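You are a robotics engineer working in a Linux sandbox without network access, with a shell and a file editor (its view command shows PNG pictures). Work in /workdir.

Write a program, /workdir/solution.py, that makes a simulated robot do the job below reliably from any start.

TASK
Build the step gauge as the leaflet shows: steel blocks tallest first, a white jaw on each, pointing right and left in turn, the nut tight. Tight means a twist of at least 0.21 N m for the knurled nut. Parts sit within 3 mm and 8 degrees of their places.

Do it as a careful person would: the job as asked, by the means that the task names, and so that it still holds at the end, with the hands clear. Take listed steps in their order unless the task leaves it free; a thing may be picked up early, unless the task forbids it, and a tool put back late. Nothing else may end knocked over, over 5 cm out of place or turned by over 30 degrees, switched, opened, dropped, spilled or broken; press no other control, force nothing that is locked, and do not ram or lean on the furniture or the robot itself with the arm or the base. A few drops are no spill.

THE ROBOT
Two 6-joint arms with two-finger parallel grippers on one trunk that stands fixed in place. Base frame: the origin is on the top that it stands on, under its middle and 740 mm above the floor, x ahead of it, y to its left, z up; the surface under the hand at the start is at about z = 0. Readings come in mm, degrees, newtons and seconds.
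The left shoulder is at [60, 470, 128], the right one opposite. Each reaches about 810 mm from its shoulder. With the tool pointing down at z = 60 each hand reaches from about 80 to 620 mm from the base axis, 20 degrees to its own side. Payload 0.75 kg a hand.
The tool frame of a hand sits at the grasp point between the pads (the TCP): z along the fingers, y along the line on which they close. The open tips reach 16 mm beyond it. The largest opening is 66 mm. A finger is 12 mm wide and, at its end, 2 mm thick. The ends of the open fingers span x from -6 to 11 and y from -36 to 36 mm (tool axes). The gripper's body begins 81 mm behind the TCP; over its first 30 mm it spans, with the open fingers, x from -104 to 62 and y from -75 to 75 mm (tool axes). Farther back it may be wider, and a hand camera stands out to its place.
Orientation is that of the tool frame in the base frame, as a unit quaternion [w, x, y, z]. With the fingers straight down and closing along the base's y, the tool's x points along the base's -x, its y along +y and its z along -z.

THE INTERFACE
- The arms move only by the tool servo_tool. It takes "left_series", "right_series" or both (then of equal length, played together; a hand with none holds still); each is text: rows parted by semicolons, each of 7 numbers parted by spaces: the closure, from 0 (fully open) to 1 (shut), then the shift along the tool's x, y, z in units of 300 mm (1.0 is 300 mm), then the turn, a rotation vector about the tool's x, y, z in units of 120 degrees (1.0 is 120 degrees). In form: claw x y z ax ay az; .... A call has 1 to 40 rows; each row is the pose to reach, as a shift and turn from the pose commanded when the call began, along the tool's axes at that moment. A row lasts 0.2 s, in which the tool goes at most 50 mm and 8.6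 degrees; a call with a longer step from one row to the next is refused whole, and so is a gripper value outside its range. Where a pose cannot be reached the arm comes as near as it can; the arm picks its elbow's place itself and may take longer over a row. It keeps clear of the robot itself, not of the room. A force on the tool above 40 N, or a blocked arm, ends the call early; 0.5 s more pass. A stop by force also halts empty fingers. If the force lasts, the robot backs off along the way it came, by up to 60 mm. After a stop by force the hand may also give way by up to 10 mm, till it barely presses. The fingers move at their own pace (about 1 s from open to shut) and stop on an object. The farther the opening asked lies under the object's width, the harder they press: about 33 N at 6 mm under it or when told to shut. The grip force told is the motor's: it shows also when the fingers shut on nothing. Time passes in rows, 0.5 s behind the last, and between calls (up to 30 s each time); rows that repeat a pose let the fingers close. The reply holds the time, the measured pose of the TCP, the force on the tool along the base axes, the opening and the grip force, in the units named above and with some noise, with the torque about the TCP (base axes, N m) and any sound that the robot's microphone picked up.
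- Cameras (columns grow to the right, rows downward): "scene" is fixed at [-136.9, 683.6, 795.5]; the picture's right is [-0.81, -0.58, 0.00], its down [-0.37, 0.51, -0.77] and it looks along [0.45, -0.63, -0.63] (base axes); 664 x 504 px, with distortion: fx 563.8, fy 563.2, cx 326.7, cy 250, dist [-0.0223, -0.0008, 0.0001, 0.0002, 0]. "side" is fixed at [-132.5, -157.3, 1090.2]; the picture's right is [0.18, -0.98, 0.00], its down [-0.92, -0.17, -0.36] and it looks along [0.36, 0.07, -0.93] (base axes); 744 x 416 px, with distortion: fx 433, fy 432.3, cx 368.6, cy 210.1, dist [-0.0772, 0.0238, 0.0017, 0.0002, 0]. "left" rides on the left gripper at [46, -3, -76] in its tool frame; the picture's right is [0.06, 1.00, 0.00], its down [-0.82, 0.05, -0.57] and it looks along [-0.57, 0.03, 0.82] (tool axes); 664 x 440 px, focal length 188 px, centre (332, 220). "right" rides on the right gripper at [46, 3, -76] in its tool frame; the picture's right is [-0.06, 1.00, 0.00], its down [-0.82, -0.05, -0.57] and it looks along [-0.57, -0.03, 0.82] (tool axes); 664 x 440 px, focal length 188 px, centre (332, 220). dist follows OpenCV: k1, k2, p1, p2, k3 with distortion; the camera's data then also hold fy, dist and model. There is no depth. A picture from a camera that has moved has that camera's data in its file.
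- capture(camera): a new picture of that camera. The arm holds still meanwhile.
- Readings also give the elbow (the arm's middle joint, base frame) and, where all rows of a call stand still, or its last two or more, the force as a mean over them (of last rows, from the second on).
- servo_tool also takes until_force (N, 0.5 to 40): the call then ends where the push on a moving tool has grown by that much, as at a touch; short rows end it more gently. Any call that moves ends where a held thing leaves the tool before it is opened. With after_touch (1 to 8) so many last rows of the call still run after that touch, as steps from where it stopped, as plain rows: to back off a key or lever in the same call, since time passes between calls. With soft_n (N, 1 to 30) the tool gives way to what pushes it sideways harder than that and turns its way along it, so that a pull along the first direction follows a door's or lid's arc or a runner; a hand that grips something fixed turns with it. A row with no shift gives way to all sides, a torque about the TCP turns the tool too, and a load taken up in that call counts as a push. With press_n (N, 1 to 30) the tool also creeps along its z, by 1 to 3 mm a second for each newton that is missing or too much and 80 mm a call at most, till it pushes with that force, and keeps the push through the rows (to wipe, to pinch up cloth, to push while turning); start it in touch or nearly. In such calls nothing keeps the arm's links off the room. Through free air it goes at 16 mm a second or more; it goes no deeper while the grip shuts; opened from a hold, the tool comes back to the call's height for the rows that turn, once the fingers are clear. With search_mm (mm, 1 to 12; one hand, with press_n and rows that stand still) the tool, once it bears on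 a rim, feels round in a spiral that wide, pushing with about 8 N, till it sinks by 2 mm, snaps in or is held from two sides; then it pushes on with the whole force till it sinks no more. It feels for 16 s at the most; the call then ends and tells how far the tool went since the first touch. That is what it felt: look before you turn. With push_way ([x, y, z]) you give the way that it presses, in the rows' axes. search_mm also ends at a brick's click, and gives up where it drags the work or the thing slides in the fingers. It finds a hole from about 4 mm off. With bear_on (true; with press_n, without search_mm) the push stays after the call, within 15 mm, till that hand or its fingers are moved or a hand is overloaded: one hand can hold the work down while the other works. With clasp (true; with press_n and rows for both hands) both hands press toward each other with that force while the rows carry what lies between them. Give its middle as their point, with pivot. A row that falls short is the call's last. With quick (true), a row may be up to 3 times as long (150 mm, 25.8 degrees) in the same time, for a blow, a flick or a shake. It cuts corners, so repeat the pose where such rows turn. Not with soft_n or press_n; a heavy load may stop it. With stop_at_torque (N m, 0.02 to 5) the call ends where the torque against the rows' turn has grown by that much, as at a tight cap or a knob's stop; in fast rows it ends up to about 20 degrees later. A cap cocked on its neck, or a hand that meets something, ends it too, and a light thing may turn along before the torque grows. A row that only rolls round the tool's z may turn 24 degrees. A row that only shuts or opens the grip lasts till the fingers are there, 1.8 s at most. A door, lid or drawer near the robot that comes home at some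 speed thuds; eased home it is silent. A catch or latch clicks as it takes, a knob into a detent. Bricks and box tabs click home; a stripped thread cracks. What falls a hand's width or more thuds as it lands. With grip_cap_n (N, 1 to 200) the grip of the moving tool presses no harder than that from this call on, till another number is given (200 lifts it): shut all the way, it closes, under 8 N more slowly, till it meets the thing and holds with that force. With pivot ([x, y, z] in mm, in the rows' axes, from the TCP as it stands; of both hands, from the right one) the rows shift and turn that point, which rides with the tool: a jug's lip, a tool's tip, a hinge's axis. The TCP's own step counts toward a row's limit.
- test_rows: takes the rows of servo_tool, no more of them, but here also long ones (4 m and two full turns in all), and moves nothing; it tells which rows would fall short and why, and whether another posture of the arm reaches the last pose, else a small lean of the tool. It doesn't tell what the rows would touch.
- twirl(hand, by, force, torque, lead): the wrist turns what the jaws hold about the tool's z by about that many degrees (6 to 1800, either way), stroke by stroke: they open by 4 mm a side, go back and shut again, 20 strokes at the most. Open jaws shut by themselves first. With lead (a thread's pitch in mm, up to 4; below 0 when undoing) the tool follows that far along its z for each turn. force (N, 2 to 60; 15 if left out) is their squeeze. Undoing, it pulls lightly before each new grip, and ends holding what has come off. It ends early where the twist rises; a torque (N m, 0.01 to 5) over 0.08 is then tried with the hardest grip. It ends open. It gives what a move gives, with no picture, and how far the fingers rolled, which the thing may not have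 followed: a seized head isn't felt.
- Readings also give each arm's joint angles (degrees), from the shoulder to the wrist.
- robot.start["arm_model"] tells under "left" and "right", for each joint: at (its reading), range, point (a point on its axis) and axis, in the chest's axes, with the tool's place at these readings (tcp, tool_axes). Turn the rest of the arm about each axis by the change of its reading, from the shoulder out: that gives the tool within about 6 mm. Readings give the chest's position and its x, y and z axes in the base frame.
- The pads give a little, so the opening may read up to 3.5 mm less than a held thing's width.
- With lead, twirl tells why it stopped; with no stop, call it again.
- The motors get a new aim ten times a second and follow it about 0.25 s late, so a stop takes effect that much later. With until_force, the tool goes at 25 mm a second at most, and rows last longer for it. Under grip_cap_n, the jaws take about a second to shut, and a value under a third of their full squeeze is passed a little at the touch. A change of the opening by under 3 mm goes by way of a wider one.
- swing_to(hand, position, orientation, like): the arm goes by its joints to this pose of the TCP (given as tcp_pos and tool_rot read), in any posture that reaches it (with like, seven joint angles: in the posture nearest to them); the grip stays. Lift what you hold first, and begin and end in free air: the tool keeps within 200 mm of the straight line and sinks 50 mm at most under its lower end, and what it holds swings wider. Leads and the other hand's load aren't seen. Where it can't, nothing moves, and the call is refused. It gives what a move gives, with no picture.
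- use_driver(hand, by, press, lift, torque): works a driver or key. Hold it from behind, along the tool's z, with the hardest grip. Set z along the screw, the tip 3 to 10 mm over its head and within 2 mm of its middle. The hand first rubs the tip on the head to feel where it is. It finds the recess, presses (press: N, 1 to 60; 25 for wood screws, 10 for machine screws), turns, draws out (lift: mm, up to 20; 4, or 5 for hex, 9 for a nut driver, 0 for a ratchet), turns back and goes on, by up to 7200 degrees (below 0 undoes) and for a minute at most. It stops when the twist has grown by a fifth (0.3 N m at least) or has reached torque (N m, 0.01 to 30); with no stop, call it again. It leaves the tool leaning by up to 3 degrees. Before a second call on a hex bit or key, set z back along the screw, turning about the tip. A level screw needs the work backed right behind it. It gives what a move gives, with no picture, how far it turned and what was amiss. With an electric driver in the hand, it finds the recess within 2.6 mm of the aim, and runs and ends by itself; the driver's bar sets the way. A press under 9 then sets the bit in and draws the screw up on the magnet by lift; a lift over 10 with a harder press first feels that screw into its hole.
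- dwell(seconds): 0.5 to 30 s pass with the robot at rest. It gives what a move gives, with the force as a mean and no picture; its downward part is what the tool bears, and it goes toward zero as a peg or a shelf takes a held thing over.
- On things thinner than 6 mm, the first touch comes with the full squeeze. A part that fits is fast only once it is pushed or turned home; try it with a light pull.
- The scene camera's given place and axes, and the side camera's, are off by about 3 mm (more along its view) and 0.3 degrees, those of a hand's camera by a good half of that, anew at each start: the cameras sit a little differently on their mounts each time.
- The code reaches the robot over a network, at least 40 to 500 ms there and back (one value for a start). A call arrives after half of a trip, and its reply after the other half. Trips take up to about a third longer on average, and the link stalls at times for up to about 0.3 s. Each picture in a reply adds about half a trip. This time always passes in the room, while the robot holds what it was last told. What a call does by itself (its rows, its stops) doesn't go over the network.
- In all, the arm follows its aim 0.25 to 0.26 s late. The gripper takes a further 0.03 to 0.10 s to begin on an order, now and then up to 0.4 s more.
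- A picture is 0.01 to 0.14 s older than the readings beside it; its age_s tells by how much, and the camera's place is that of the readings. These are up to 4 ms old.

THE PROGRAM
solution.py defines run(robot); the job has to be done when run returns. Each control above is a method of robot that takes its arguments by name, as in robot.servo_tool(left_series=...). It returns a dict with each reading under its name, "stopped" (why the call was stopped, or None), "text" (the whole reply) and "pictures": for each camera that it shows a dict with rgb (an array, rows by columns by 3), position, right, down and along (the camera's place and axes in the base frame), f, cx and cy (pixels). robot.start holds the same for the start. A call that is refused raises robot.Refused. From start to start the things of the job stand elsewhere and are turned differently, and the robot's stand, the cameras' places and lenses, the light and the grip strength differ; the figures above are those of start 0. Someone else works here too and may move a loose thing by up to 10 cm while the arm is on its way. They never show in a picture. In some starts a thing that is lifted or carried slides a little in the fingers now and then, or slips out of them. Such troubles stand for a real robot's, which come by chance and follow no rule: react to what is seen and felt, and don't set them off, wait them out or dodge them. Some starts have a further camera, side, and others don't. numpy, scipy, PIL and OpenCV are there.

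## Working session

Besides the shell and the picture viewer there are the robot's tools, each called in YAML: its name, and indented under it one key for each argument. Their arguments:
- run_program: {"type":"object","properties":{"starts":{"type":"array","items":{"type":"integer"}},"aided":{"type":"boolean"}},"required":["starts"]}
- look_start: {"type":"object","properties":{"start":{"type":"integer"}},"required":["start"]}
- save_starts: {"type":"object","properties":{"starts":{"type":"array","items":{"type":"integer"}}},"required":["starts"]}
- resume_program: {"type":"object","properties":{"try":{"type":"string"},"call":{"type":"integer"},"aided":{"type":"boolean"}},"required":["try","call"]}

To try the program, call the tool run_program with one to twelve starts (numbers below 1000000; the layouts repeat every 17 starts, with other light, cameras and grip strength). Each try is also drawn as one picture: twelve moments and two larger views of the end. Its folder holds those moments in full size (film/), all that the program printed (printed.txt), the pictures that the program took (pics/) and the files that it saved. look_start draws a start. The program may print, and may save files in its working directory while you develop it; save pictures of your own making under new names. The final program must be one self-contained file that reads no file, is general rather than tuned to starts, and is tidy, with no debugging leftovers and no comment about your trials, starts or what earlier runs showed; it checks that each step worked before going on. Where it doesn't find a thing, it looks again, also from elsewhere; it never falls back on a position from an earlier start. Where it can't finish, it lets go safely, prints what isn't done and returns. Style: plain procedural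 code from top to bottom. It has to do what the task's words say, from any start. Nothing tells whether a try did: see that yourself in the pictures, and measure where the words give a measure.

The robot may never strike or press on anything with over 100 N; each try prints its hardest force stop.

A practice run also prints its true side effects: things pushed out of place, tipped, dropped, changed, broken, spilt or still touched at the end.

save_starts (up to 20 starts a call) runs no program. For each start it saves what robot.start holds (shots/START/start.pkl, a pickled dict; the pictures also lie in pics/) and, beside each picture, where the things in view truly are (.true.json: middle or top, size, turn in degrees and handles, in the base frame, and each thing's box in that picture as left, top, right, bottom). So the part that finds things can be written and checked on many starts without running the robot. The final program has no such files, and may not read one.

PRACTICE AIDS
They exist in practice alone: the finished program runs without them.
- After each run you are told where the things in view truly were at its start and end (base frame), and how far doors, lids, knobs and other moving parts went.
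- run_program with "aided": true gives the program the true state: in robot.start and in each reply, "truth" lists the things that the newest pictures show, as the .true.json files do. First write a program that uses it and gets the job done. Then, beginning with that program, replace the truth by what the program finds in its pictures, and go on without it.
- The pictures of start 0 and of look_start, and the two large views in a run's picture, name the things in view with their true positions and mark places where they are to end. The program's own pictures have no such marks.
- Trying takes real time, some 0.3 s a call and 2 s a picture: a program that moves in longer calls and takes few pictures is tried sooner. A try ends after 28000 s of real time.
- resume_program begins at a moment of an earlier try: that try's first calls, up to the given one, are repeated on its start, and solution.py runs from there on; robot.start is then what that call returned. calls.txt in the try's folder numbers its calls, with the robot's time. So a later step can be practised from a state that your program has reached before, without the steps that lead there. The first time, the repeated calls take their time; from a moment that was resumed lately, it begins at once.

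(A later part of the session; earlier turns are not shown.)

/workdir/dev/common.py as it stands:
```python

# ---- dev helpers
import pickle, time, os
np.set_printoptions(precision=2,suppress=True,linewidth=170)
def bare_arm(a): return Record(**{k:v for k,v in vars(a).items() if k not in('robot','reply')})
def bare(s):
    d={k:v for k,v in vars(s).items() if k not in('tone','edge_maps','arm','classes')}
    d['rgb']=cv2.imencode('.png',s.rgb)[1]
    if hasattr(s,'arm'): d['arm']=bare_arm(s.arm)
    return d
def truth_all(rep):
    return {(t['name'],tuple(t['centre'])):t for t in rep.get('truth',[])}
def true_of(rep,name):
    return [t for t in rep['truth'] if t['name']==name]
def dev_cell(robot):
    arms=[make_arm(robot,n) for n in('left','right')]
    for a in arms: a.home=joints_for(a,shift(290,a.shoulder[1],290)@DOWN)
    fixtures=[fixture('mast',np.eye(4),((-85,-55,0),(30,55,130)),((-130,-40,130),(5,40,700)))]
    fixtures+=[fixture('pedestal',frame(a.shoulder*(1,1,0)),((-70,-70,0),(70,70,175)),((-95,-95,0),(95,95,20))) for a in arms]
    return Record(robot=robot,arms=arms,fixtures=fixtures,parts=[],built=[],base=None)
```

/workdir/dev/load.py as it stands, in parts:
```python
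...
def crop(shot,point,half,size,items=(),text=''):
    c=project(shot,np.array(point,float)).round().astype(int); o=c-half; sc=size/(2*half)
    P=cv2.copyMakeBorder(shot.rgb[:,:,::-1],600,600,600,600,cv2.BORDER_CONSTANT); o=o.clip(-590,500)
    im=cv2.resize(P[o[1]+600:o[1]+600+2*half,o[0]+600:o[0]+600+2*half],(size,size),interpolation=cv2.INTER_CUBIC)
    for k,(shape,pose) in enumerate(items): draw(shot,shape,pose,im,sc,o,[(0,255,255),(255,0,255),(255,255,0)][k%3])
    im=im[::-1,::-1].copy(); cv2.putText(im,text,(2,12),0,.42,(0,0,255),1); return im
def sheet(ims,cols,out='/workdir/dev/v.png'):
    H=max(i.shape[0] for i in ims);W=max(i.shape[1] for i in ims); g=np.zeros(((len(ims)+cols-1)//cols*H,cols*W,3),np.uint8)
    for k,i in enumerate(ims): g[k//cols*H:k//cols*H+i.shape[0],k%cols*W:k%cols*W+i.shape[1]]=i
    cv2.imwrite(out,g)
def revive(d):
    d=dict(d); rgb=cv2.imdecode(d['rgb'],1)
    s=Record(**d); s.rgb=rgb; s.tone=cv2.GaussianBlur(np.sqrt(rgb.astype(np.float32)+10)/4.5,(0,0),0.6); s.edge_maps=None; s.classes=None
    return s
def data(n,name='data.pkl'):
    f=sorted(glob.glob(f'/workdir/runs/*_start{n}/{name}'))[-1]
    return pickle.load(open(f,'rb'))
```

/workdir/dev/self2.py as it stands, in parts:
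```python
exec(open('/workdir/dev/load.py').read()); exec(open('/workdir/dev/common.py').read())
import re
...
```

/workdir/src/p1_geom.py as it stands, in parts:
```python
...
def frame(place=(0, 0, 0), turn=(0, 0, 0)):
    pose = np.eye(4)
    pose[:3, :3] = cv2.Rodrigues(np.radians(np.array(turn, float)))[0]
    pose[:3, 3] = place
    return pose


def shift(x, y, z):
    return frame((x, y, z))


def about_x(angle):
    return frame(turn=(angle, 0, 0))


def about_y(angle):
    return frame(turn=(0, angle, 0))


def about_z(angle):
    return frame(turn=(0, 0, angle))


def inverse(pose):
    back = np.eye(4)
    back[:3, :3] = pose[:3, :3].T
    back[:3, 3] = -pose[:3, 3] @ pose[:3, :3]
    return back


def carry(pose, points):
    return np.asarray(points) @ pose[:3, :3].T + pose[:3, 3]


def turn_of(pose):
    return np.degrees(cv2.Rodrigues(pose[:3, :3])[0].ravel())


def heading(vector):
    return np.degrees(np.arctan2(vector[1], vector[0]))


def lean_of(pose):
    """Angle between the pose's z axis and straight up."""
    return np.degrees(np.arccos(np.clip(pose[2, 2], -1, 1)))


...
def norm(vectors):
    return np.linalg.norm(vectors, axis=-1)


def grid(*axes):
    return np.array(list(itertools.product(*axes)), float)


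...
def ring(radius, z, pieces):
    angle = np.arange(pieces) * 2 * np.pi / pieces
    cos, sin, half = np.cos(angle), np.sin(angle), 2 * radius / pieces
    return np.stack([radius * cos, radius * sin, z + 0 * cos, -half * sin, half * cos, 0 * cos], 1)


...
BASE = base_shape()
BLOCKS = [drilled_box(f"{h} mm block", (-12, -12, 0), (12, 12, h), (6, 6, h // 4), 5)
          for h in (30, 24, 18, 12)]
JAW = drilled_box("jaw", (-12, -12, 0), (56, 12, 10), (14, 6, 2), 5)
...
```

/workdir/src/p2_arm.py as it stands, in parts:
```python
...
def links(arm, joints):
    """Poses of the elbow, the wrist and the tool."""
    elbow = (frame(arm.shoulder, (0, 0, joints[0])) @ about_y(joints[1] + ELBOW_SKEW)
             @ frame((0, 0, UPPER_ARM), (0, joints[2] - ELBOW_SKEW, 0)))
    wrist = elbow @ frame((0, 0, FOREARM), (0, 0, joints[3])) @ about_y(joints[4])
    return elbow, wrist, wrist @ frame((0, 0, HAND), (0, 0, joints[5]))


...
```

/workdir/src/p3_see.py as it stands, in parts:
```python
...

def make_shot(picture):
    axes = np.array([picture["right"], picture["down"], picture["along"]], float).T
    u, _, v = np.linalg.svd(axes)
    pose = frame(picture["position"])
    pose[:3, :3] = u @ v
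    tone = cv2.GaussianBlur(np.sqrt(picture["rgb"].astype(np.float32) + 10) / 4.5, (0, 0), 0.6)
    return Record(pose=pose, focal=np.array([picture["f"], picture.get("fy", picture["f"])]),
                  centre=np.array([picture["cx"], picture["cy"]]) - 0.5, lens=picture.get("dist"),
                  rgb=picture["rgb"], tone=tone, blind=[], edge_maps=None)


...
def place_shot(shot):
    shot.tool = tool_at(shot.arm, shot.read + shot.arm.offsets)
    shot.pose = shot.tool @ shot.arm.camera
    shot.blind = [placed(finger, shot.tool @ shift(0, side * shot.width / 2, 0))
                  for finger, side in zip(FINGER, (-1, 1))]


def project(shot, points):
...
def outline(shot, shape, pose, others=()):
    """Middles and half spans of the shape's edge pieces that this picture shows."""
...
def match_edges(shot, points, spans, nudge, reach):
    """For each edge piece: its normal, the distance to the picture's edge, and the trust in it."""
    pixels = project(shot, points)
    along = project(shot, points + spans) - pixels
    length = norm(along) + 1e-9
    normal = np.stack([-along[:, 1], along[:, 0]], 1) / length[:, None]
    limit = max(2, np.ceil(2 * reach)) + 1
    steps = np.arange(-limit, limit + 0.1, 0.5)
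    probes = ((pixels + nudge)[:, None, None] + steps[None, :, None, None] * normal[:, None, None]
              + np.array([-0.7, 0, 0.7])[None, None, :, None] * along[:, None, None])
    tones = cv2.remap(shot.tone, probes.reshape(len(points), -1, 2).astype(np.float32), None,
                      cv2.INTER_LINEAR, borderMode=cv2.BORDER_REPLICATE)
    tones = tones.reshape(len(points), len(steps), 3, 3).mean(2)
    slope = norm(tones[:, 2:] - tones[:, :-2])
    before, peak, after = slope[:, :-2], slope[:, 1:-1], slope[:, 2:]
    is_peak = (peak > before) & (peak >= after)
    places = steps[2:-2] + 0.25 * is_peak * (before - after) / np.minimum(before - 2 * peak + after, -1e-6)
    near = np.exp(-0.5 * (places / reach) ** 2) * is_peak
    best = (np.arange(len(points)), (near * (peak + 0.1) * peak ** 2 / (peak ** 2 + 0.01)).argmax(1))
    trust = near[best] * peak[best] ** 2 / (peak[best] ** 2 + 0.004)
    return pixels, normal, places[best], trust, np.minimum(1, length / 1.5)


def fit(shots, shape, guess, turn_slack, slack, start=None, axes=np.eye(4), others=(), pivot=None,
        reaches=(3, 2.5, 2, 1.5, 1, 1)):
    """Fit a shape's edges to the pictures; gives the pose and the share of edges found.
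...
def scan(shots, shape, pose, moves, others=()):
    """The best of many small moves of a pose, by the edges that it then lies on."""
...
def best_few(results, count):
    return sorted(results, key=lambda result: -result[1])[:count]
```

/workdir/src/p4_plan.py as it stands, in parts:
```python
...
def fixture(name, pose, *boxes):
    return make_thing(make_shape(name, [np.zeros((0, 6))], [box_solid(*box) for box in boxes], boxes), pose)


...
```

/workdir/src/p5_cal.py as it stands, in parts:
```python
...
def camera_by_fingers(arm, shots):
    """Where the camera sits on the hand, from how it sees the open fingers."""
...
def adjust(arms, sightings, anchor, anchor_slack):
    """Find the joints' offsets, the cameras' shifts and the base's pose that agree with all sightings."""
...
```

```bash
cd /workdir && cat > src/p6_find.py <<'E'


# ---------------------------------------------------------------- telling parts apart

def resting(shape, turn, place):
    """The shape, turned, with its middle over the place and its lowest corner on the table."""
    pose = turn @ frame(-shape.middle)
    return shift(*place[:2], -carry(pose, grid(*zip(shape.low, shape.high)))[:, 2].min()) @ pose


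def best_pose(shots, shape, turns, place, radius, heights, others, keep=4):
    """Try the shape at these turns round a place, then fit the likeliest freely."""
    steps = np.arange(-radius, radius + 0.1, 1.5)
    moves = grid(steps, steps, heights)
    found = best_few([scan(shots, shape, resting(shape, turn, place), moves, others) for turn in turns], keep)
    return best_few([fit(shots, shape, pose, 8, 4, others=others, reaches=(4, 3, 3, 2, 1.5, 1, 1))
                     for pose, _ in found], 1)[0]


def darkness(shots, pose):
    """How much darker the hole's place is than the face round it, on the side that shows."""
    levels = []
    for shot in shots:
        top = shift(0, 0, JAW.height * (pose[2, 2] > 0))
        hole, face = (project(shot, carry(pose @ top, ring(radius, 0, 10)[:, :3])) for radius in (1.5, 8))
        tones = cv2.remap(shot.tone, np.array([hole, face], np.float32), None, cv2.INTER_LINEAR).mean((1, 2))
        levels.append(tones[1] - tones[0])
    return np.mean(levels)


def identify_jaw(shots, place, radius, others):
    flat, _ = best_pose(shots, JAW, [about_z(a) for a in range(0, 180, 6)], place, radius, (0, 8, 16), others)
    middle, way = carry(flat, JAW.middle), heading(flat[:, 0])
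    turns = [about_z(way + a) @ about_y(b) @ about_x(c)
             for a, b, c in grid((-5, 0, 5), range(-33, 34, 11), (-32, -16, 0, 16, 32))]
    pose, _ = best_pose(shots, JAW, turns, middle, 6, (0, 2.5, 5, 8, 12, 16), others, keep=8)
    ends = [pose, pose @ shift(44, 0, 0) @ about_z(180)]
    pose = max(ends, key=lambda end: darkness(shots, end))
    return fit(shots, JAW, pose, 3, 2, others=others, reaches=(2, 1.5, 1, 1))


def identify_block(shots, shape, place, radius, others, tilted=False):
    turns = [about_z(a) for a in range(0, 90, 9)] + [about_z(a) @ about_x(90) for a in range(0, 180, 9)]
    if tilted:
        turns = [about_z(a) @ about_x(b) for a, b in grid(range(0, 360, 9), (18, 36, 54, 72))]
    return best_pose(shots, shape, turns, place, radius, (0,) if tilted else (0, 12), others, keep=5)
E
cat > dev/id1.py <<'E'
exec(open('/workdir/dev/load.py').read())
H={'thirty':0,'twenty-four':1,'eighteen':2,'twelve':3}
rng=np.random.default_rng(0); ims=[]
what=sys.argv[1]
for n in map(int,sys.argv[2:]):
    D=data(n)
    for t,sh in D['close']:
        S=[revive(d) for d in sh]; c=np.array(t['centre']); near=c+rng.uniform(-9,9,3); t0=time.time()
        if not S: print(n,t['name'],'no views'); continue
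        if 'jaw' in t['name'] and what=='j':
            P,s=identify_jaw(S,near,15,())
            print(n,'jaw %.2f'%s,(carry(P,JAW.middle)-c).round(1),'yaw',round((heading(P[:,0])-t['yaw']+180)%360-180,1),'tilt',round(lean_of(P),1),t['tilt'],'dark %.2f'%darkness(S,P),'%.1fs'%(time.time()-t0))
            ims.append(crop(S[0],c,70,240,[(JAW,P)],'%d %.2f'%(n,s)))
        if 'block' in t['name'] and what=='b':
            k=H[t['name'].split()[0]]; R=[identify_block(S,b,near,15,(),tilted=0<t['tilt']<90) for b in BLOCKS]; P,s=R[k]
            sc=np.array([r[1] for r in R])
            print(n,BLOCKS[k].name[:2],sc,'margin %.2f'%(s-np.delete(sc,k).max()),(carry(P,BLOCKS[k].middle)-c).round(1),'yaw',round((heading(P[:,0])-t['yaw']+45)%90-45,1),'tilt',round(lean_of(P),1),t['tilt'],'%.1fs'%(time.time()-t0))
            ims.append(crop(S[0],c,45,240,[(BLOCKS[k],P)],'%d %.2f'%(n,s)))
sheet(ims,8)
E
export OMP_NUM_THREADS=1; python3 dev/id1.py j 0 4 18 19 20 22 23 24 28 > /tmp/j.txt & python3 dev/id1.py b 0 4 18 19 20 22 23 24 28; wait; cat /tmp/j.txt
```

```text
0 30 [0.85 0.62 0.57 0.49] margin 0.22 [-0.9  0.3  0.5] yaw -0.3 tilt 0.5 0 1.2s
0 24 [0.61 0.81 0.67 0.78] margin 0.04 [-2.8 -0.  -0.1] yaw -1.0 tilt 1.2 0 1.1s
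0 18 [0.73 0.75 0.83 0.68] margin 0.08 [-1.2  0.8 -0.3] yaw -0.5 tilt 0.6 0 1.2s
0 12 [0.41 0.42 0.72 0.76] margin 0.03 [-2.3 -0.6  0.9] yaw 0.1 tilt 2.2 0 1.2s
4 30 [0.75 0.62 0.72 0.56] margin 0.03 [ 1.1 -2.6  1.7] yaw 0.0 tilt 0.5 0 1.1s
4 24 [0.78 0.84 0.81 0.83] margin 0.02 [ 1.3 -0.9  1.3] yaw 0.6 tilt 89.6 0 1.1s
4 18 [0.52 0.51 0.82 0.73] margin 0.09 [ 2.9 -3.   3.5] yaw 0.0 tilt 90.4 90 1.2s
4 12 [0.48 0.47 0.75 0.82] margin 0.06 [ 0.2 -3.2  1.3] yaw -0.0 tilt 2.1 0 1.0s
18 18 [0.59 0.61 0.69 0.57] margin 0.08 [-1.5  0.5  0.4] yaw -1.7 tilt 1.8 0 0.8s
18 30 [0.76 0.74 0.54 0.51] margin 0.02 [-1.1  1.4  0.9] yaw -0.5 tilt 1.5 0 0.8s
18 12 [0.46 0.47 0.69 0.72] margin 0.03 [-1.1  1.5  0.2] yaw -1.0 tilt 2.6 0 1.0s
18 24 [0.71 0.72 0.71 0.7 ] margin 0.01 [-2.1  2.4  2.2] yaw -0.7 tilt 90.5 0 0.9s
19 18 [0.73 0.76 0.82 0.79] margin 0.04 [-3.4  0.2  0. ] yaw -0.0 tilt 1.3 0 1.0s
19 30 [0.76 0.5  0.47 0.43] margin 0.26 [-3.6 -0.7  0.4] yaw -0.2 tilt 0.8 0 1.2s
19 12 [0.4  0.46 0.52 0.8 ] margin 0.28 [-2.6  1.2 -0.8] yaw -0.2 tilt 1.8 0 0.9s
19 24 [0.56 0.8  0.53 0.74] margin 0.05 [-1.7  0.9 -0.8] yaw -0.9 tilt 0.6 0 1.0s
20 18 [0.58 0.6  0.63 0.53] margin 0.04 [ 3.  -2.9  1.3] yaw 0.5 tilt 2.2 0 0.8s
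20 30 [0.57 0.46 0.56 0.48] margin 0.01 [ 3.3 -1.2  1.4] yaw -0.4 tilt 2.1 0 0.8s
20 12 [0.42 0.4  0.5  0.67] margin 0.18 [ 2.7 -3.3  0.3] yaw 0.4 tilt 5.4 0 0.8s
20 24 [0.64 0.7  0.65 0.47] margin 0.05 [ 2.9 -0.9  3.3] yaw -0.6 tilt 90.0 0 0.9s
22 18 [0.7  0.73 0.81 0.61] margin 0.08 [-4.1  3.2 -0.5] yaw -0.4 tilt 0.9 0 1.1s
22 30 [0.82 0.72 0.73 0.61] margin 0.08 [-2.9  3.7 -1.2] yaw -0.5 tilt 89.3 90 1.1s
22 12 [0.46 0.51 0.61 0.8 ] margin 0.20 [-0.7  4.1 -0.4] yaw -0.3 tilt 1.9 0 1.2s
22 24 [0.6  0.81 0.79 0.77] margin 0.02 [-2.5  3.2 -0.5] yaw -0.5 tilt 0.7 0 1.1s
23 18 [0.48 0.49 0.76 0.71] margin 0.05 [ 3.4  4.  -1.8] yaw -0.4 tilt 1.3 0 1.2s
23 30 [0.85 0.81 0.82 0.82] margin 0.03 [ 2.5  3.1 -0.7] yaw 0.2 tilt 0.3 0 1.0s
23 12 [0.5  0.65 0.58 0.76] margin 0.11 [ 3.9  2.7 -1. ] yaw -0.6 tilt 2.3 0 1.2s
23 24 [0.63 0.79 0.65 0.64] margin 0.14 [ 4.   2.7 -0.5] yaw -0.1 tilt 1.1 0 1.1s
24 18 [0.47 0.42 0.8  0.8 ] margin 0.00 [-7.9  0.7  1.3] yaw 0.2 tilt 0.8 0 1.2s
24 30 [0.75 0.58 0.48 0.48] margin 0.17 [-6.9  0.7  1.2] yaw 0.7 tilt 1.1 0 1.1s
24 12 [0.42 0.5  0.54 0.75] margin 0.21 [-6.1 -1.7 -0.7] yaw 1.1 tilt 3.2 0 1.1s
24 24 [0.51 0.77 0.52 0.71] margin 0.06 [-7.  -0.3 -0.1] yaw 1.1 tilt 0.2 0 1.1s
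28 18 [0.52 0.56 0.84 0.63] margin 0.22 [ 0.2 -0.7 -1.5] yaw 0.0 tilt 38.7 37 2.5s
28 30 [0.77 0.58 0.6  0.59] margin 0.16 [-0.6 -1.1 -1.2] yaw -0.7 tilt 89.6 90 1.3s
28 12 [0.41 0.68 0.68 0.73] margin 0.05 [ 0.3 -1.1 -0.7] yaw -0.6 tilt 4.2 0 1.2s
28 24 [0.63 0.71 0.56 0.7 ] margin 0.01 [-0.1 -0.3 -0.5] yaw -0.6 tilt 0.9 0 1.1s
0 jaw 0.85 [-6.6 -1.4  2.2] yaw -0.2 tilt 0.5 0 dark 1.16 1.0s
0 jaw 0.80 [-6.1 -2.6  3.3] yaw -0.3 tilt 2.5 0 dark 0.96 1.0s
0 jaw 0.84 [-8.3 -3.9  2. ] yaw 0.3 tilt 2.9 0 dark 1.15 1.0s
0 jaw 0.76 [-5.  -3.2  2.1] yaw 0.3 tilt 26.3 29 dark 0.94 1.1s
4 jaw 0.84 [-2.5 -4.6  2.1] yaw -0.2 tilt 18.2 17 dark 1.03 1.1s
4 jaw 0.83 [-2.2 -3.   3.1] yaw -1.0 tilt 1.6 0 dark 0.86 1.1s
4 jaw 0.84 [-2.4 -5.4  1.7] yaw -0.2 tilt 0.3 0 dark 1.31 1.1s
4 jaw 0.82 [-1.7 -4.4  3. ] yaw -0.4 tilt 2.4 0 dark 1.04 1.0s
18 jaw 0.80 [-1.7 -1.7  3.6] yaw 0.3 tilt 2.9 0 dark 0.80 1.0s
18 jaw 0.77 [-2.2 -3.1  3.1] yaw 0.4 tilt 2.8 0 dark 1.03 1.0s
18 jaw 0.74 [-3.4 -3.2  1.2] yaw -0.3 tilt 2.1 0 dark 1.07 0.9s
18 jaw 0.80 [-2.6 -4.   1. ] yaw 0.7 tilt 14.1 18 dark 1.27 1.0s
19 jaw 0.85 [-8.5 -0.6 -0.5] yaw -1.0 tilt 15.8 18 dark 1.13 1.0s
19 jaw 0.84 [-5.2 -0.6  2.1] yaw -1.0 tilt 5.9 7 dark 1.36 1.0s
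19 jaw 0.75 [-6.  -0.6  1.7] yaw 1.5 tilt 33.5 33 dark 1.06 0.9s
19 jaw 0.88 [-9.4 -4.3  3.7] yaw -1.5 tilt 2.1 0 dark 1.36 1.0s
20 jaw 0.85 [ 0.8 -3.3  2. ] yaw -0.3 tilt 17.8 19 dark 1.10 0.9s
20 jaw 0.72 [ 1.5 -3.8  4.1] yaw -0.8 tilt 17.9 18 dark 0.86 0.7s
20 jaw 0.83 [-0.1 -3.6  2.5] yaw -0.3 tilt 7.3 7 dark 1.13 1.0s
20 jaw 0.89 [ 1.3 -3.1  2.9] yaw -0.7 tilt 16.1 16 dark 1.12 0.9s
22 jaw 0.46 [ 3.5 -0.5  2.6] yaw -0.1 tilt 13.8 10 dark 0.73 0.8s
22 jaw 0.85 [2.9 1.  1.6] yaw 0.2 tilt 1.0 0 dark 1.31 0.9s
22 jaw 0.87 [3.9 2.  2.6] yaw 0.6 tilt 13.7 15 dark 1.36 1.0s
22 jaw 0.88 [3.6 2.2 3.1] yaw -0.0 tilt 8.8 8 dark 1.27 1.0s
23 jaw 0.87 [6.1 1.6 1.5] yaw -0.4 tilt 10.5 10 dark 1.08 1.0s
23 jaw 0.81 [7.2 1.5 2.3] yaw -0.1 tilt 1.2 0 dark 1.31 0.9s
23 jaw 0.87 [6.8 3.1 2.7] yaw 0.0 tilt 18.2 18 dark 0.78 0.8s
23 jaw 0.87 [6.4 3.  1.2] yaw 0.5 tilt 1.0 0 dark 1.02 1.0s
24 jaw 0.88 [-2.9 -4.3  0. ] yaw 0.9 tilt 13.8 15 dark 1.02 1.1s
24 jaw 0.84 [-3.5 -3.2  1.5] yaw 0.4 tilt 0.6 0 dark 1.22 1.0s
24 jaw 0.80 [-3.  -3.3  1.1] yaw 0.5 tilt 1.4 0 dark 1.19 1.0s
24 jaw 0.70 [-5.   2.  -4.1] yaw 0.8 tilt 15.8 0 dark 1.30 1.0s
28 jaw 0.88 [-2.  -1.9  1.7] yaw -0.0 tilt 1.4 0 dark 1.45 1.1s
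28 jaw 0.86 [-3.4 -3.7  3.2] yaw -0.3 tilt 13.3 14 dark 0.93 1.1s
28 jaw 0.86 [-3.4 -4.6  2.5] yaw -0.4 tilt 15.3 18 dark 0.74 1.0s
28 jaw 0.86 [-1.8 -4.3  2.9] yaw -1.2 tilt 1.6 0 dark 1.36 1.2s
```

```bash
cd /workdir && cat > dev/bias1.py <<'E'
exec(open('/workdir/dev/load.py').read())
def bias(S,shape,P,gam):
    out=[]
    for s in S:
        keep=s.tone; v=(s.rgb.astype(np.float32)+10)/265
        s.tone=cv2.GaussianBlur(v**gam*3.6/max(1,gam**.7),(0,0),0.6)
        Q,sc=fit([s],shape,P,5,8,reaches=(2,1.5,1,1,1))
        pts,sp=outline(s,shape,Q); px,nr,miss,trust,size=match_edges(s,pts,sp,np.zeros(2),1)
        a,b=(cv2.remap(keep,(px+nr*(miss[:,None]+d))[None].astype(np.float32),None,cv2.INTER_LINEAR)[0].mean(1) for d in(-1.5,1.5))
        sg=np.tanh((a-b)/0.2)
        gain=((project(s,pts+0.1*np.eye(3)[:,None])-px)*nr).sum(2).T*10
        A=np.hstack([np.radians(np.cross(pts-carry(Q,shape.middle),gain)),gain,sg[:,None]]); w=trust*size/(1+(miss/.5)**2)
        x=np.linalg.solve((A.T*w)@A+np.eye(7)*1e-3,(A.T*w)@miss)
        out.append((x[6],np.sqrt((w*miss**2).sum()/w.sum()),norm(carry(Q,shape.middle)-s.pose[:3,3])-norm(carry(P,shape.middle)-s.pose[:3,3])))
        s.tone=keep
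    return out
for n in map(int,sys.argv[1:]):
    D=data(n); R={g:[] for g in(0.5,1,2.2)}; Bs={g:[] for g in R}
    for t,sh in D['close']:
        S=[revive(d) for d in sh]; c=np.array(t['centre'])
        if 'jaw' in t['name']:
            P,s=identify_jaw(S,c,12,())
            for g in R: R[g]+=bias(S,JAW,P,g)
    for d in D['cal']:
        s=revive(d); P,_=fit([s],BASE,D['base'],3,5)
        for g in R: Bs[g]+=bias([s],BASE,P,g)
    print(n,'jaw',*[np.median(R[g],0) for g in R],'base',*[np.median(Bs[g],0) for g in R])
E
export OMP_NUM_THREADS=1; python3 dev/bias1.py 0 4 18 19 20 > /tmp/j.txt & python3 dev/bias1.py 22 23 24 28; wait; cat /tmp/j.txt
```

```text
22 jaw [ 0.12  0.19 -0.38] [ 0.1   0.18 -0.03] [0.03 0.21 0.69] base [0.03 0.27 0.  ] [0.02 0.27 0.01] [-0.02  0.26  0.02]
23 jaw [ 0.18  0.19 -0.04] [0.13 0.2  0.36] [0.1  0.19 0.88] base [ 0.11  0.28 -0.02] [ 0.09  0.28 -0.04] [ 0.04  0.26 -0.08]
24 jaw [0.16 0.22 0.01] [0.06 0.21 0.63] [0.03 0.2  1.28] base [0.06 0.28 0.03] [ 0.02  0.28 -0.05] [-0.02  0.27 -0.47]
28 jaw [ 0.14  0.22 -0.16] [0.12 0.21 0.03] [0.07 0.21 0.46] base [ 0.04  0.27 -0.  ] [ 0.02  0.26 -0.06] [-0.02  0.25 -0.25]
0 jaw [ 0.37  0.21 -0.12] [0.3  0.2  0.41] [0.19 0.21 1.41] base [0.09 0.29 0.01] [0.09 0.28 0.01] [ 0.04  0.24 -0.03]
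4 jaw [ 0.23  0.21 -0.67] [ 0.16  0.19 -0.1 ] [0.03 0.2  1.25] base [0.15 0.32 0.02] [0.12 0.31 0.06] [0.07 0.29 0.16]
18 jaw [ 0.12  0.23 -0.55] [0.09 0.23 0.19] [0.05 0.23 1.59] base [ 0.18  0.3  -0.  ] [ 0.12  0.29 -0.17] [ 0.    0.28 -0.56]
19 jaw [0.12 0.22 0.18] [0.04 0.23 0.42] [0.02 0.23 0.95] base [0.05 0.25 0.01] [ 0.03  0.25 -0.04] [-0.01  0.23 -0.02]
20 jaw [ 0.19  0.19 -0.02] [0.17 0.21 0.48] [0.13 0.2  1.37] base [0.09 0.29 0.03] [ 0.04  0.26 -0.13] [-0.05  0.25 -0.4 ]
```

```bash
cd /workdir && python3 - <<'E'
s=open('src/p3_see.py').read()
s=s.replace('''    tone = cv2.GaussianBlur(np.sqrt(picture["rgb"].astype(np.float32) + 10) / 4.5, (0, 0), 0.6)
''','''    light = cv2.GaussianBlur(((picture["rgb"].astype(np.float32) + 10) / 265) ** 2.2, (0, 0), 0.6)
''')
s=s.replace('rgb=picture["rgb"], tone=tone, blind=[], edge_maps=None)','rgb=picture["rgb"], light=light, tone=tone_of(light), blind=[], edge_maps=None)')
s=s.replace('''def make_shot(picture):''','''def tone_of(light):
    """Edges are placed in linear light, but weighed on this evener scale."""
    return 3.6 * light ** 0.227


def make_shot(picture):''')
a=s.index('    tones = cv2.remap(shot.tone, probes'); b=s.index('    near = np.exp')
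s=s[:a]+'''    lights = cv2.remap(shot.light, probes.reshape(len(points), -1, 2).astype(np.float32), None,
                       cv2.INTER_LINEAR, borderMode=cv2.BORDER_REPLICATE)
    lights = lights.reshape(len(points), len(steps), 3, 3).mean(2)
    slope, tones = norm(lights[:, 2:] - lights[:, :-2]), tone_of(lights)
    before, here, after = slope[:, :-2], slope[:, 1:-1], slope[:, 2:]
    is_peak = (here > before) & (here >= after)
    places = steps[2:-2] + 0.25 * is_peak * (before - after) / np.minimum(before - 2 * here + after, -1e-9)
    peak = norm(tones[:, 3:-1] - tones[:, 1:-3])
'''+s[b:]
open('src/p3_see.py','w').write(s)
s=open('dev/load.py').read()
s=s.replace("s.tone=cv2.GaussianBlur(np.sqrt(rgb.astype(np.float32)+10)/4.5,(0,0),0.6);","s.light=cv2.GaussianBlur(((rgb.astype(np.float32)+10)/265)**2.2,(0,0),0.6); s.tone=tone_of(s.light);")
open('dev/load.py','w').write(s)
s=open('dev/common.py').read()
s=s.replace("('tone','edge_maps'","('tone','light','edge_maps'")
s=s.replace("""    fixtures+=[fixture('pedestal',frame(a.shoulder*(1,1,0)),((-70,-70,0),(70,70,175)),((-95,-95,0),(95,95,20))) for a in arms]""",
"""    foot=[((-x,-y,0),(x,y,88)) for x,y in((112,28),(100,58),(82,82),(58,100),(28,112))]+[((-40,-40,0),(40,40,190))]
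    fixtures+=[fixture('pedestal',frame(a.shoulder*(1,1,0)),*foot) for a in arms]""")
open('dev/common.py','w').write(s)
E
cat > dev/cal5.py <<'E'
exec(open('/workdir/dev/load.py').read())
# recompute the calibration offline from the dataset, and see how well the parts then agree with the truth
H={'thirty':0,'twenty-four':1,'eighteen':2,'twelve':3}
def recal(n,slack=(2,2,1)):
    D=data(n); arms={a.name:a for a in D['arms']}
    def rv(d):
        s=revive(d); s.arm=arms[s.arm.name]; return s
    S=[rv(d) for d in D['cal']]; b=[t for t in D['truth'] if t['name']=='step gauge base'][0]; B=shift(*b['centre'][:2],0)@about_z(b['yaw'])
    for s in S: place_shot(s)
    seen=[inverse(s.pose)@fit([s],BASE,D['base'],3,6)[0] for s in S]
    for a in arms.values():
        old=a.mount; a.mount=a.camera=camera_by_fingers(a,[s for s in S if s.arm is a][:3])
    return D,arms,rv,S,seen,B
def check(D,rv):
    E={'left':[],'right':[]}
    for t,sh in D['close']:
        if t['tilt'] or 'nut' in t['name'] or not sh: continue
        C=[rv(d) for d in sh]
        for s in C: place_shot(s)
        shape=JAW if 'jaw' in t['name'] else BLOCKS[H[t['name'].split()[0]]]
        P=frame(t['centre'],(0,0,t['yaw']))@frame(-shape.middle); steps=np.arange(-10,10.1,1)
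        Q,sc=fit(C,shape,scan(C,shape,P,grid(steps,steps,(-3,0,3)))[0],3,4)
        if sc>.6: E[C[0].arm.name].append([*(carry(Q,shape.middle)-t['centre']),*turn_of(Q@inverse(P))])
    return E
if __name__=='__main__':
  for n in map(int,sys.argv[1:]):
    D,arms,rv,S,seen,B=recal(n)
    P,e=adjust(list(arms.values()),list(zip(S,seen)),B,(2,2,1)); E=check(D,rv)
    print(n,'base',(P-B)[:2,3],'miss',e.round(1),'camz',[(a.camera-a.mount)[2,3].round(1) for a in arms.values()]); print('    L',np.mean(E['left'],0),'R',np.mean(E['right'],0))
E
export OMP_NUM_THREADS=1; python3 dev/cal5.py 0 4 18 19 20 > /tmp/j.txt & python3 dev/cal5.py 22 23 24 28; wait; cat /tmp/j.txt
```

```text
22 base [1.09 3.44] miss [1.2 3.4 1.4 1.5 1.4 4.2 0.9 1.7 1.3 1.3] camz [np.float64(-1.1), np.float64(-0.5)]
    L [-2.69  3.57 -0.66 -0.92 -0.04 -0.39] R [ 2.85  3.7  -0.61 -1.17 -0.52 -0.24]
23 base [4.29 1.33] miss [1.5 1.6 1.  1.1 1.4 3.5 1.5 1.3 1.4 2.7] camz [np.float64(0.1), np.float64(-0.5)]
    L [ 3.24  2.83 -1.51 -1.23  0.09 -0.28] R [ 6.58  2.24  1.08 -0.52  0.4   0.7 ]
24 base [-3.65 -0.09] miss [0.9 2.2 2.9 2.8 2.7 1.8 2.9 1.9 3.8 2.6] camz [np.float64(-1.6), np.float64(0.0)]
    L [-6.65 -0.08 -0.36 -0.72 -0.82  0.81] R [-2.95 -2.15  0.59 -1.15 -0.29  0.55]
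28 base [-0.51 -0.92] miss [1.5 2.4 1.6 1.7 1.7 2.6 2.4 1.4 5.  1.3] camz [np.float64(-1.1), np.float64(-0.5)]
    L [ 0.05 -0.66 -1.12 -1.43 -0.7  -0.46] R [-1.58 -2.76  1.71  0.39 -0.45 -0.57]
0 base [-1.45 -0.88] miss [1.3 0.7 0.8 0.9 2.8 5.  3.3 1.2 2.7 1.5] camz [np.float64(-0.3), np.float64(-0.8)]
    L [-2.01  0.07  0.18 -0.82  0.32 -0.52] R [-6.61 -1.94  1.11 -1.19 -1.6  -0.12]
4 base [ 0.83 -1.91] miss [0.8 1.2 1.8 2.1 2.4 4.1 1.7 3.1 4.2 1.2] camz [np.float64(-2.5), np.float64(-0.8)]
    L [ 1.39 -2.32  0.87 -0.47 -0.59  0.22] R [-1.66 -4.54  0.84 -0.38 -0.43 -0.38]
18 base [-2.16  0.38] miss [0.9 1.2 1.  0.8 2.1 3.  1.5 0.6 2.2 1. ] camz [np.float64(-0.0), np.float64(-0.4)]
    L [-1.7   1.09 -0.14 -0.64  1.08 -1.01] R [-2.66 -1.97  1.09  1.15  0.07  0.12]
19 base [-3.41 -0.07] miss [1.6 2.2 1.4 1.5 1.6 4.6 1.9 2.  4.2 1.1] camz [np.float64(-1.0), np.float64(-0.5)]
    L [-3.1   0.38 -0.62 -0.68  0.04 -0.47] R nan
20 base [ 1.53 -0.3 ] miss [2.3 2.9 2.4 2.3 3.6 1.2 2.2 1.3 2.2 2.2] camz [np.float64(-0.5), np.float64(-0.7)]
    L [ 3.13 -2.55  0.5  -0.68 -0.67 -0.45] R nan
numpy/_core/fromnumeric.py:3860: RuntimeWarning: Mean of empty slice.
  return _methods._mean(a, axis=axis, dtype=dtype,
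numpy/_core/_methods.py:144: RuntimeWarning: invalid value encountered in scalar divide
  ret = ret.dtype.type(ret / rcount)
```

```bash
cd /workdir && cat > dev/cal6.py <<'E'
exec(open('/workdir/dev/cal5.py').read().split("if __name__")[0])
out=[]
for n in map(int,sys.argv[2:]):
    D,arms,rv,S,seen,B=recal(n)
    for s,m in zip(S,seen): out.append((n,s.arm.name,s.arm.shoulder,s.arm.mount,s.read,m,B,BASE.middle,'base'))
    for t,sh in D['close']:
        if t['tilt'] or 'nut' in t['name'] or not sh: continue
        C=[rv(d) for d in sh]
        for s in C: place_shot(s)
        shape=JAW if 'jaw' in t['name'] else BLOCKS[H[t['name'].split()[0]]]
        P=frame(t['centre'],(0,0,t['yaw']))@frame(-shape.middle); steps=np.arange(-10,10.1,1)
        Q,sc=fit(C,shape,scan(C,shape,P,grid(steps,steps,(-3,0,3)))[0],3,4)
        for s in C:
            R,sc=fit([s],shape,Q,3,5)
            if sc>.7: out.append((n,s.arm.name,s.arm.shoulder,s.arm.mount,s.read,inverse(s.pose)@R,P,shape.middle,'part'))
pickle.dump(out,open(sys.argv[1],'wb'))
E
export OMP_NUM_THREADS=1; python3 dev/cal6.py dev/s1.pkl 0 4 18 19 20 & python3 dev/cal6.py dev/s2.pkl 22 23 24 28; wait
cat > dev/cal7.py <<'E'
exec(open('/workdir/dev/load.py').read())
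R=pickle.load(open('dev/s1.pkl','rb'))+pickle.load(open('dev/s2.pkl','rb'))
keys=sorted({r[:2] for r in R}); print(len(R),len(keys))
def axes(arm,q):
    el,wr,tool=links(arm,q); y=about_z(q[0])[:3,1]
    A=np.array([(0,0,1),y,y,el[:3,2],wr[:3,1],wr[:3,2]]); P=np.array([arm.shoulder,arm.shoulder,el[:3,3],wr[:3,3],wr[:3,3],wr[:3,3]])
    return A,P,tool,el,wr
rows=[];rhs=[];W=[]
def build(feat,per=lambda *a:np.zeros((6,0))):
    Js=[];b=[];w=[]
    for n,name,sh,mount,q,seen,B,mid,kind in R:
        arm=Record(shoulder=sh); A,P,tool,el,wr=axes(arm,q); got=tool@mount@seen; c=carry(got,mid)
        e=np.concatenate([turn_of(B@inverse(got)),carry(B,mid)-c])
        Jq=np.vstack([A.T,np.radians(np.cross(A,c-P)).T]); Jc=np.vstack([np.zeros((3,3)),tool[:3,:3]])
        Jr=np.vstack([tool[:3,:3],np.radians(np.cross(tool[:3,:3].T,c-(tool@mount)[:3,3])).T])
        com=carry(tool,(-10,0,-110)); lever=np.einsum('ij,ij->i',A,np.cross(com-P,(0,0,-1)))
        Js.append((keys.index((n,name)),np.hstack([Jq,Jc,per(Jq,Jr,lever,q,tool,el,wr)]),feat(Jq,Jc,Jr,lever,q,tool,el,wr))); b.append(e)
        w.append(1/np.array([.35]*3+[1.]*3) if kind=='base' else 1/np.array([1.2,1.2,.6,1.2,1.2,1.2]))
    return Js,np.array(b),np.array(w)
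def solve(name,feat,per=lambda *a:np.zeros((6,0)),pp=()):
    Js,b,w=build(feat,per); m=Js[0][1].shape[1]; g=Js[0][2].shape[1]; N=m*len(keys)+g
    J=np.zeros((len(Js),6,N))
    for i,(k,Ja,Jg) in enumerate(Js): J[i,:,m*k:m*k+m]=Ja; J[i,:,N-g:]=Jg
    pr=np.concatenate([np.tile([3,.7,.7,4,3,3,.6,.5,.8,*pp],len(keys)),np.full(g,10.)])
    Jw=(J*w[:,:,None]).reshape(-1,N); bw=(b*w).ravel(); r=np.ones(len(bw))
    for _ in range(8):
        Hs=(Jw.T*r)@Jw+np.diag(1/pr**2); x=np.linalg.solve(Hs,(Jw.T*r)@bw); e=bw-Jw@x; r=1/(1+(e/2)**2)
    E=b-J@x; base=np.array([r_[-1]=='base' for r_ in R])
    print(name,'cost %.0f'%(4*np.log1p((e/2)**2).sum()),'base',np.sqrt((E[base]**2).mean(0)),'part',np.sqrt((E[~base]**2).mean(0)))
    if g: print('    ',x[N-g:],'+-',np.sqrt(np.diag(np.linalg.inv(Hs)))[N-g:])
    if pp: print('    per',x[:N-g].reshape(-1,m)[:,9:].mean(0),x[:N-g].reshape(-1,m)[:,9:].std(0))
    return x[:N-g].reshape(-1,m),E
if __name__=='__main__':
  solve('plain',lambda Jq,Jc,Jr,l,*a:np.zeros((6,0)))
  solve('sag',lambda Jq,Jc,Jr,l,*a:Jq[:,1:]*l[1:]/100)
  solve('sag+lash',lambda Jq,Jc,Jr,l,*a:np.hstack([Jq[:,1:]*l[1:]/100,Jq[:,3:]*np.tanh(l[3:]/5)]))
  solve('camrot',lambda Jq,Jc,Jr,l,*a:np.hstack([Jr,Jc]))
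  solve('gain',lambda Jq,Jc,Jr,l,q,*a:Jq*(q-[0,0,90,0,70,0])/100)
  solve('len',lambda Jq,Jc,Jr,l,q,tool,el,wr:np.vstack([np.zeros((3,3)),np.array([(0,0,1),el[:3,2],(about_z(q[0])@about_y(q[1]+11.3))[:3,2]]).T]))
  Z=lambda *a:np.zeros((6,0))
  solve('per camrot',Z,lambda Jq,Jr,*a:Jr,(.3,.3,.3))
  solve('per gain',Z,lambda Jq,Jr,l,q,*a:Jq*(q-[0,0,90,0,70,0])/100,(1,)*6)
  solve('per sag',Z,lambda Jq,Jr,l,q,*a:Jq[:,1:]*l[1:]/100,(.3,.3,1,1,1))
  solve('per lash',Z,lambda Jq,Jr,l,q,*a:Jq[:,3:]*np.tanh(l[3:]/5),(.5,.5,.5))
E
python3 dev/cal7.py
```

```text
183 18
plain cost 1207 base [0.43 0.4  0.38 1.16 1.09 1.16] part [2.92 2.16 0.8  2.26 2.   1.14]
sag cost 1200 base [0.45 0.44 0.37 1.02 1.03 1.13] part [2.92 2.15 0.8  2.19 2.04 1.14]
     [-0.02  0.08  0.16  0.02 -1.38] +- [0.02 0.04 0.06 0.08 0.77]
sag+lash cost 1199 base [0.45 0.44 0.37 1.01 1.03 1.12] part [2.92 2.15 0.8  2.19 2.03 1.13]
     [-0.03  0.08  0.24 -0.03  2.44 -0.05  0.02 -0.29] +- [0.02 0.04 0.14 0.15 6.09 0.07 0.05 0.44]
camrot cost 1183 base [0.47 0.39 0.38 0.89 0.94 1.14] part [2.9  2.15 0.8  2.29 2.03 1.18]
     [-0.06 -0.01  0.09 -0.24  0.07 -1.75] +- [0.04 0.04 0.69 0.22 0.6  0.26]
gain cost 1199 base [0.46 0.42 0.37 0.91 1.02 1.11] part [2.9  2.14 0.79 2.22 2.13 1.13]
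     [ 0.27  0.02  0.07 -0.19 -0.13 -0.06] +- [0.07 0.11 0.1  0.08 0.11 0.04]
len cost 1202 base [0.43 0.4  0.38 1.13 1.09 1.13] part [2.92 2.16 0.8  2.25 2.   1.15]
     [-0.56  0.23  0.42] +- [0.47 0.22 0.32]
per camrot cost 1167 base [0.37 0.39 0.36 1.15 1.03 1.13] part [2.91 2.16 0.79 2.28 2.   1.15]
    per [-0.05 -0.01 -0.01] [0.14 0.11 0.11]
per gain cost 1095 base [0.46 0.41 0.4  0.95 1.06 0.84] part [2.9  2.14 0.8  2.22 1.56 1.11]
    per [ 0.25  0.    0.06 -0.17 -0.06 -0.07] [0.51 0.47 0.3  0.19 0.25 0.08]
per sag cost 1146 base [0.46 0.44 0.38 1.02 1.02 0.91] part [2.92 2.15 0.79 2.1  1.94 1.12]
    per [-0.02  0.05  0.16  0.03 -0.08] [0.07 0.08 0.21 0.26 0.1 ]
per lash cost 1182 base [0.45 0.44 0.38 1.06 1.08 1.16] part [2.92 2.15 0.79 2.15 2.02 1.12]
    per [ 0.06  0.05 -0.07] [0.11 0.11 0.12]
```

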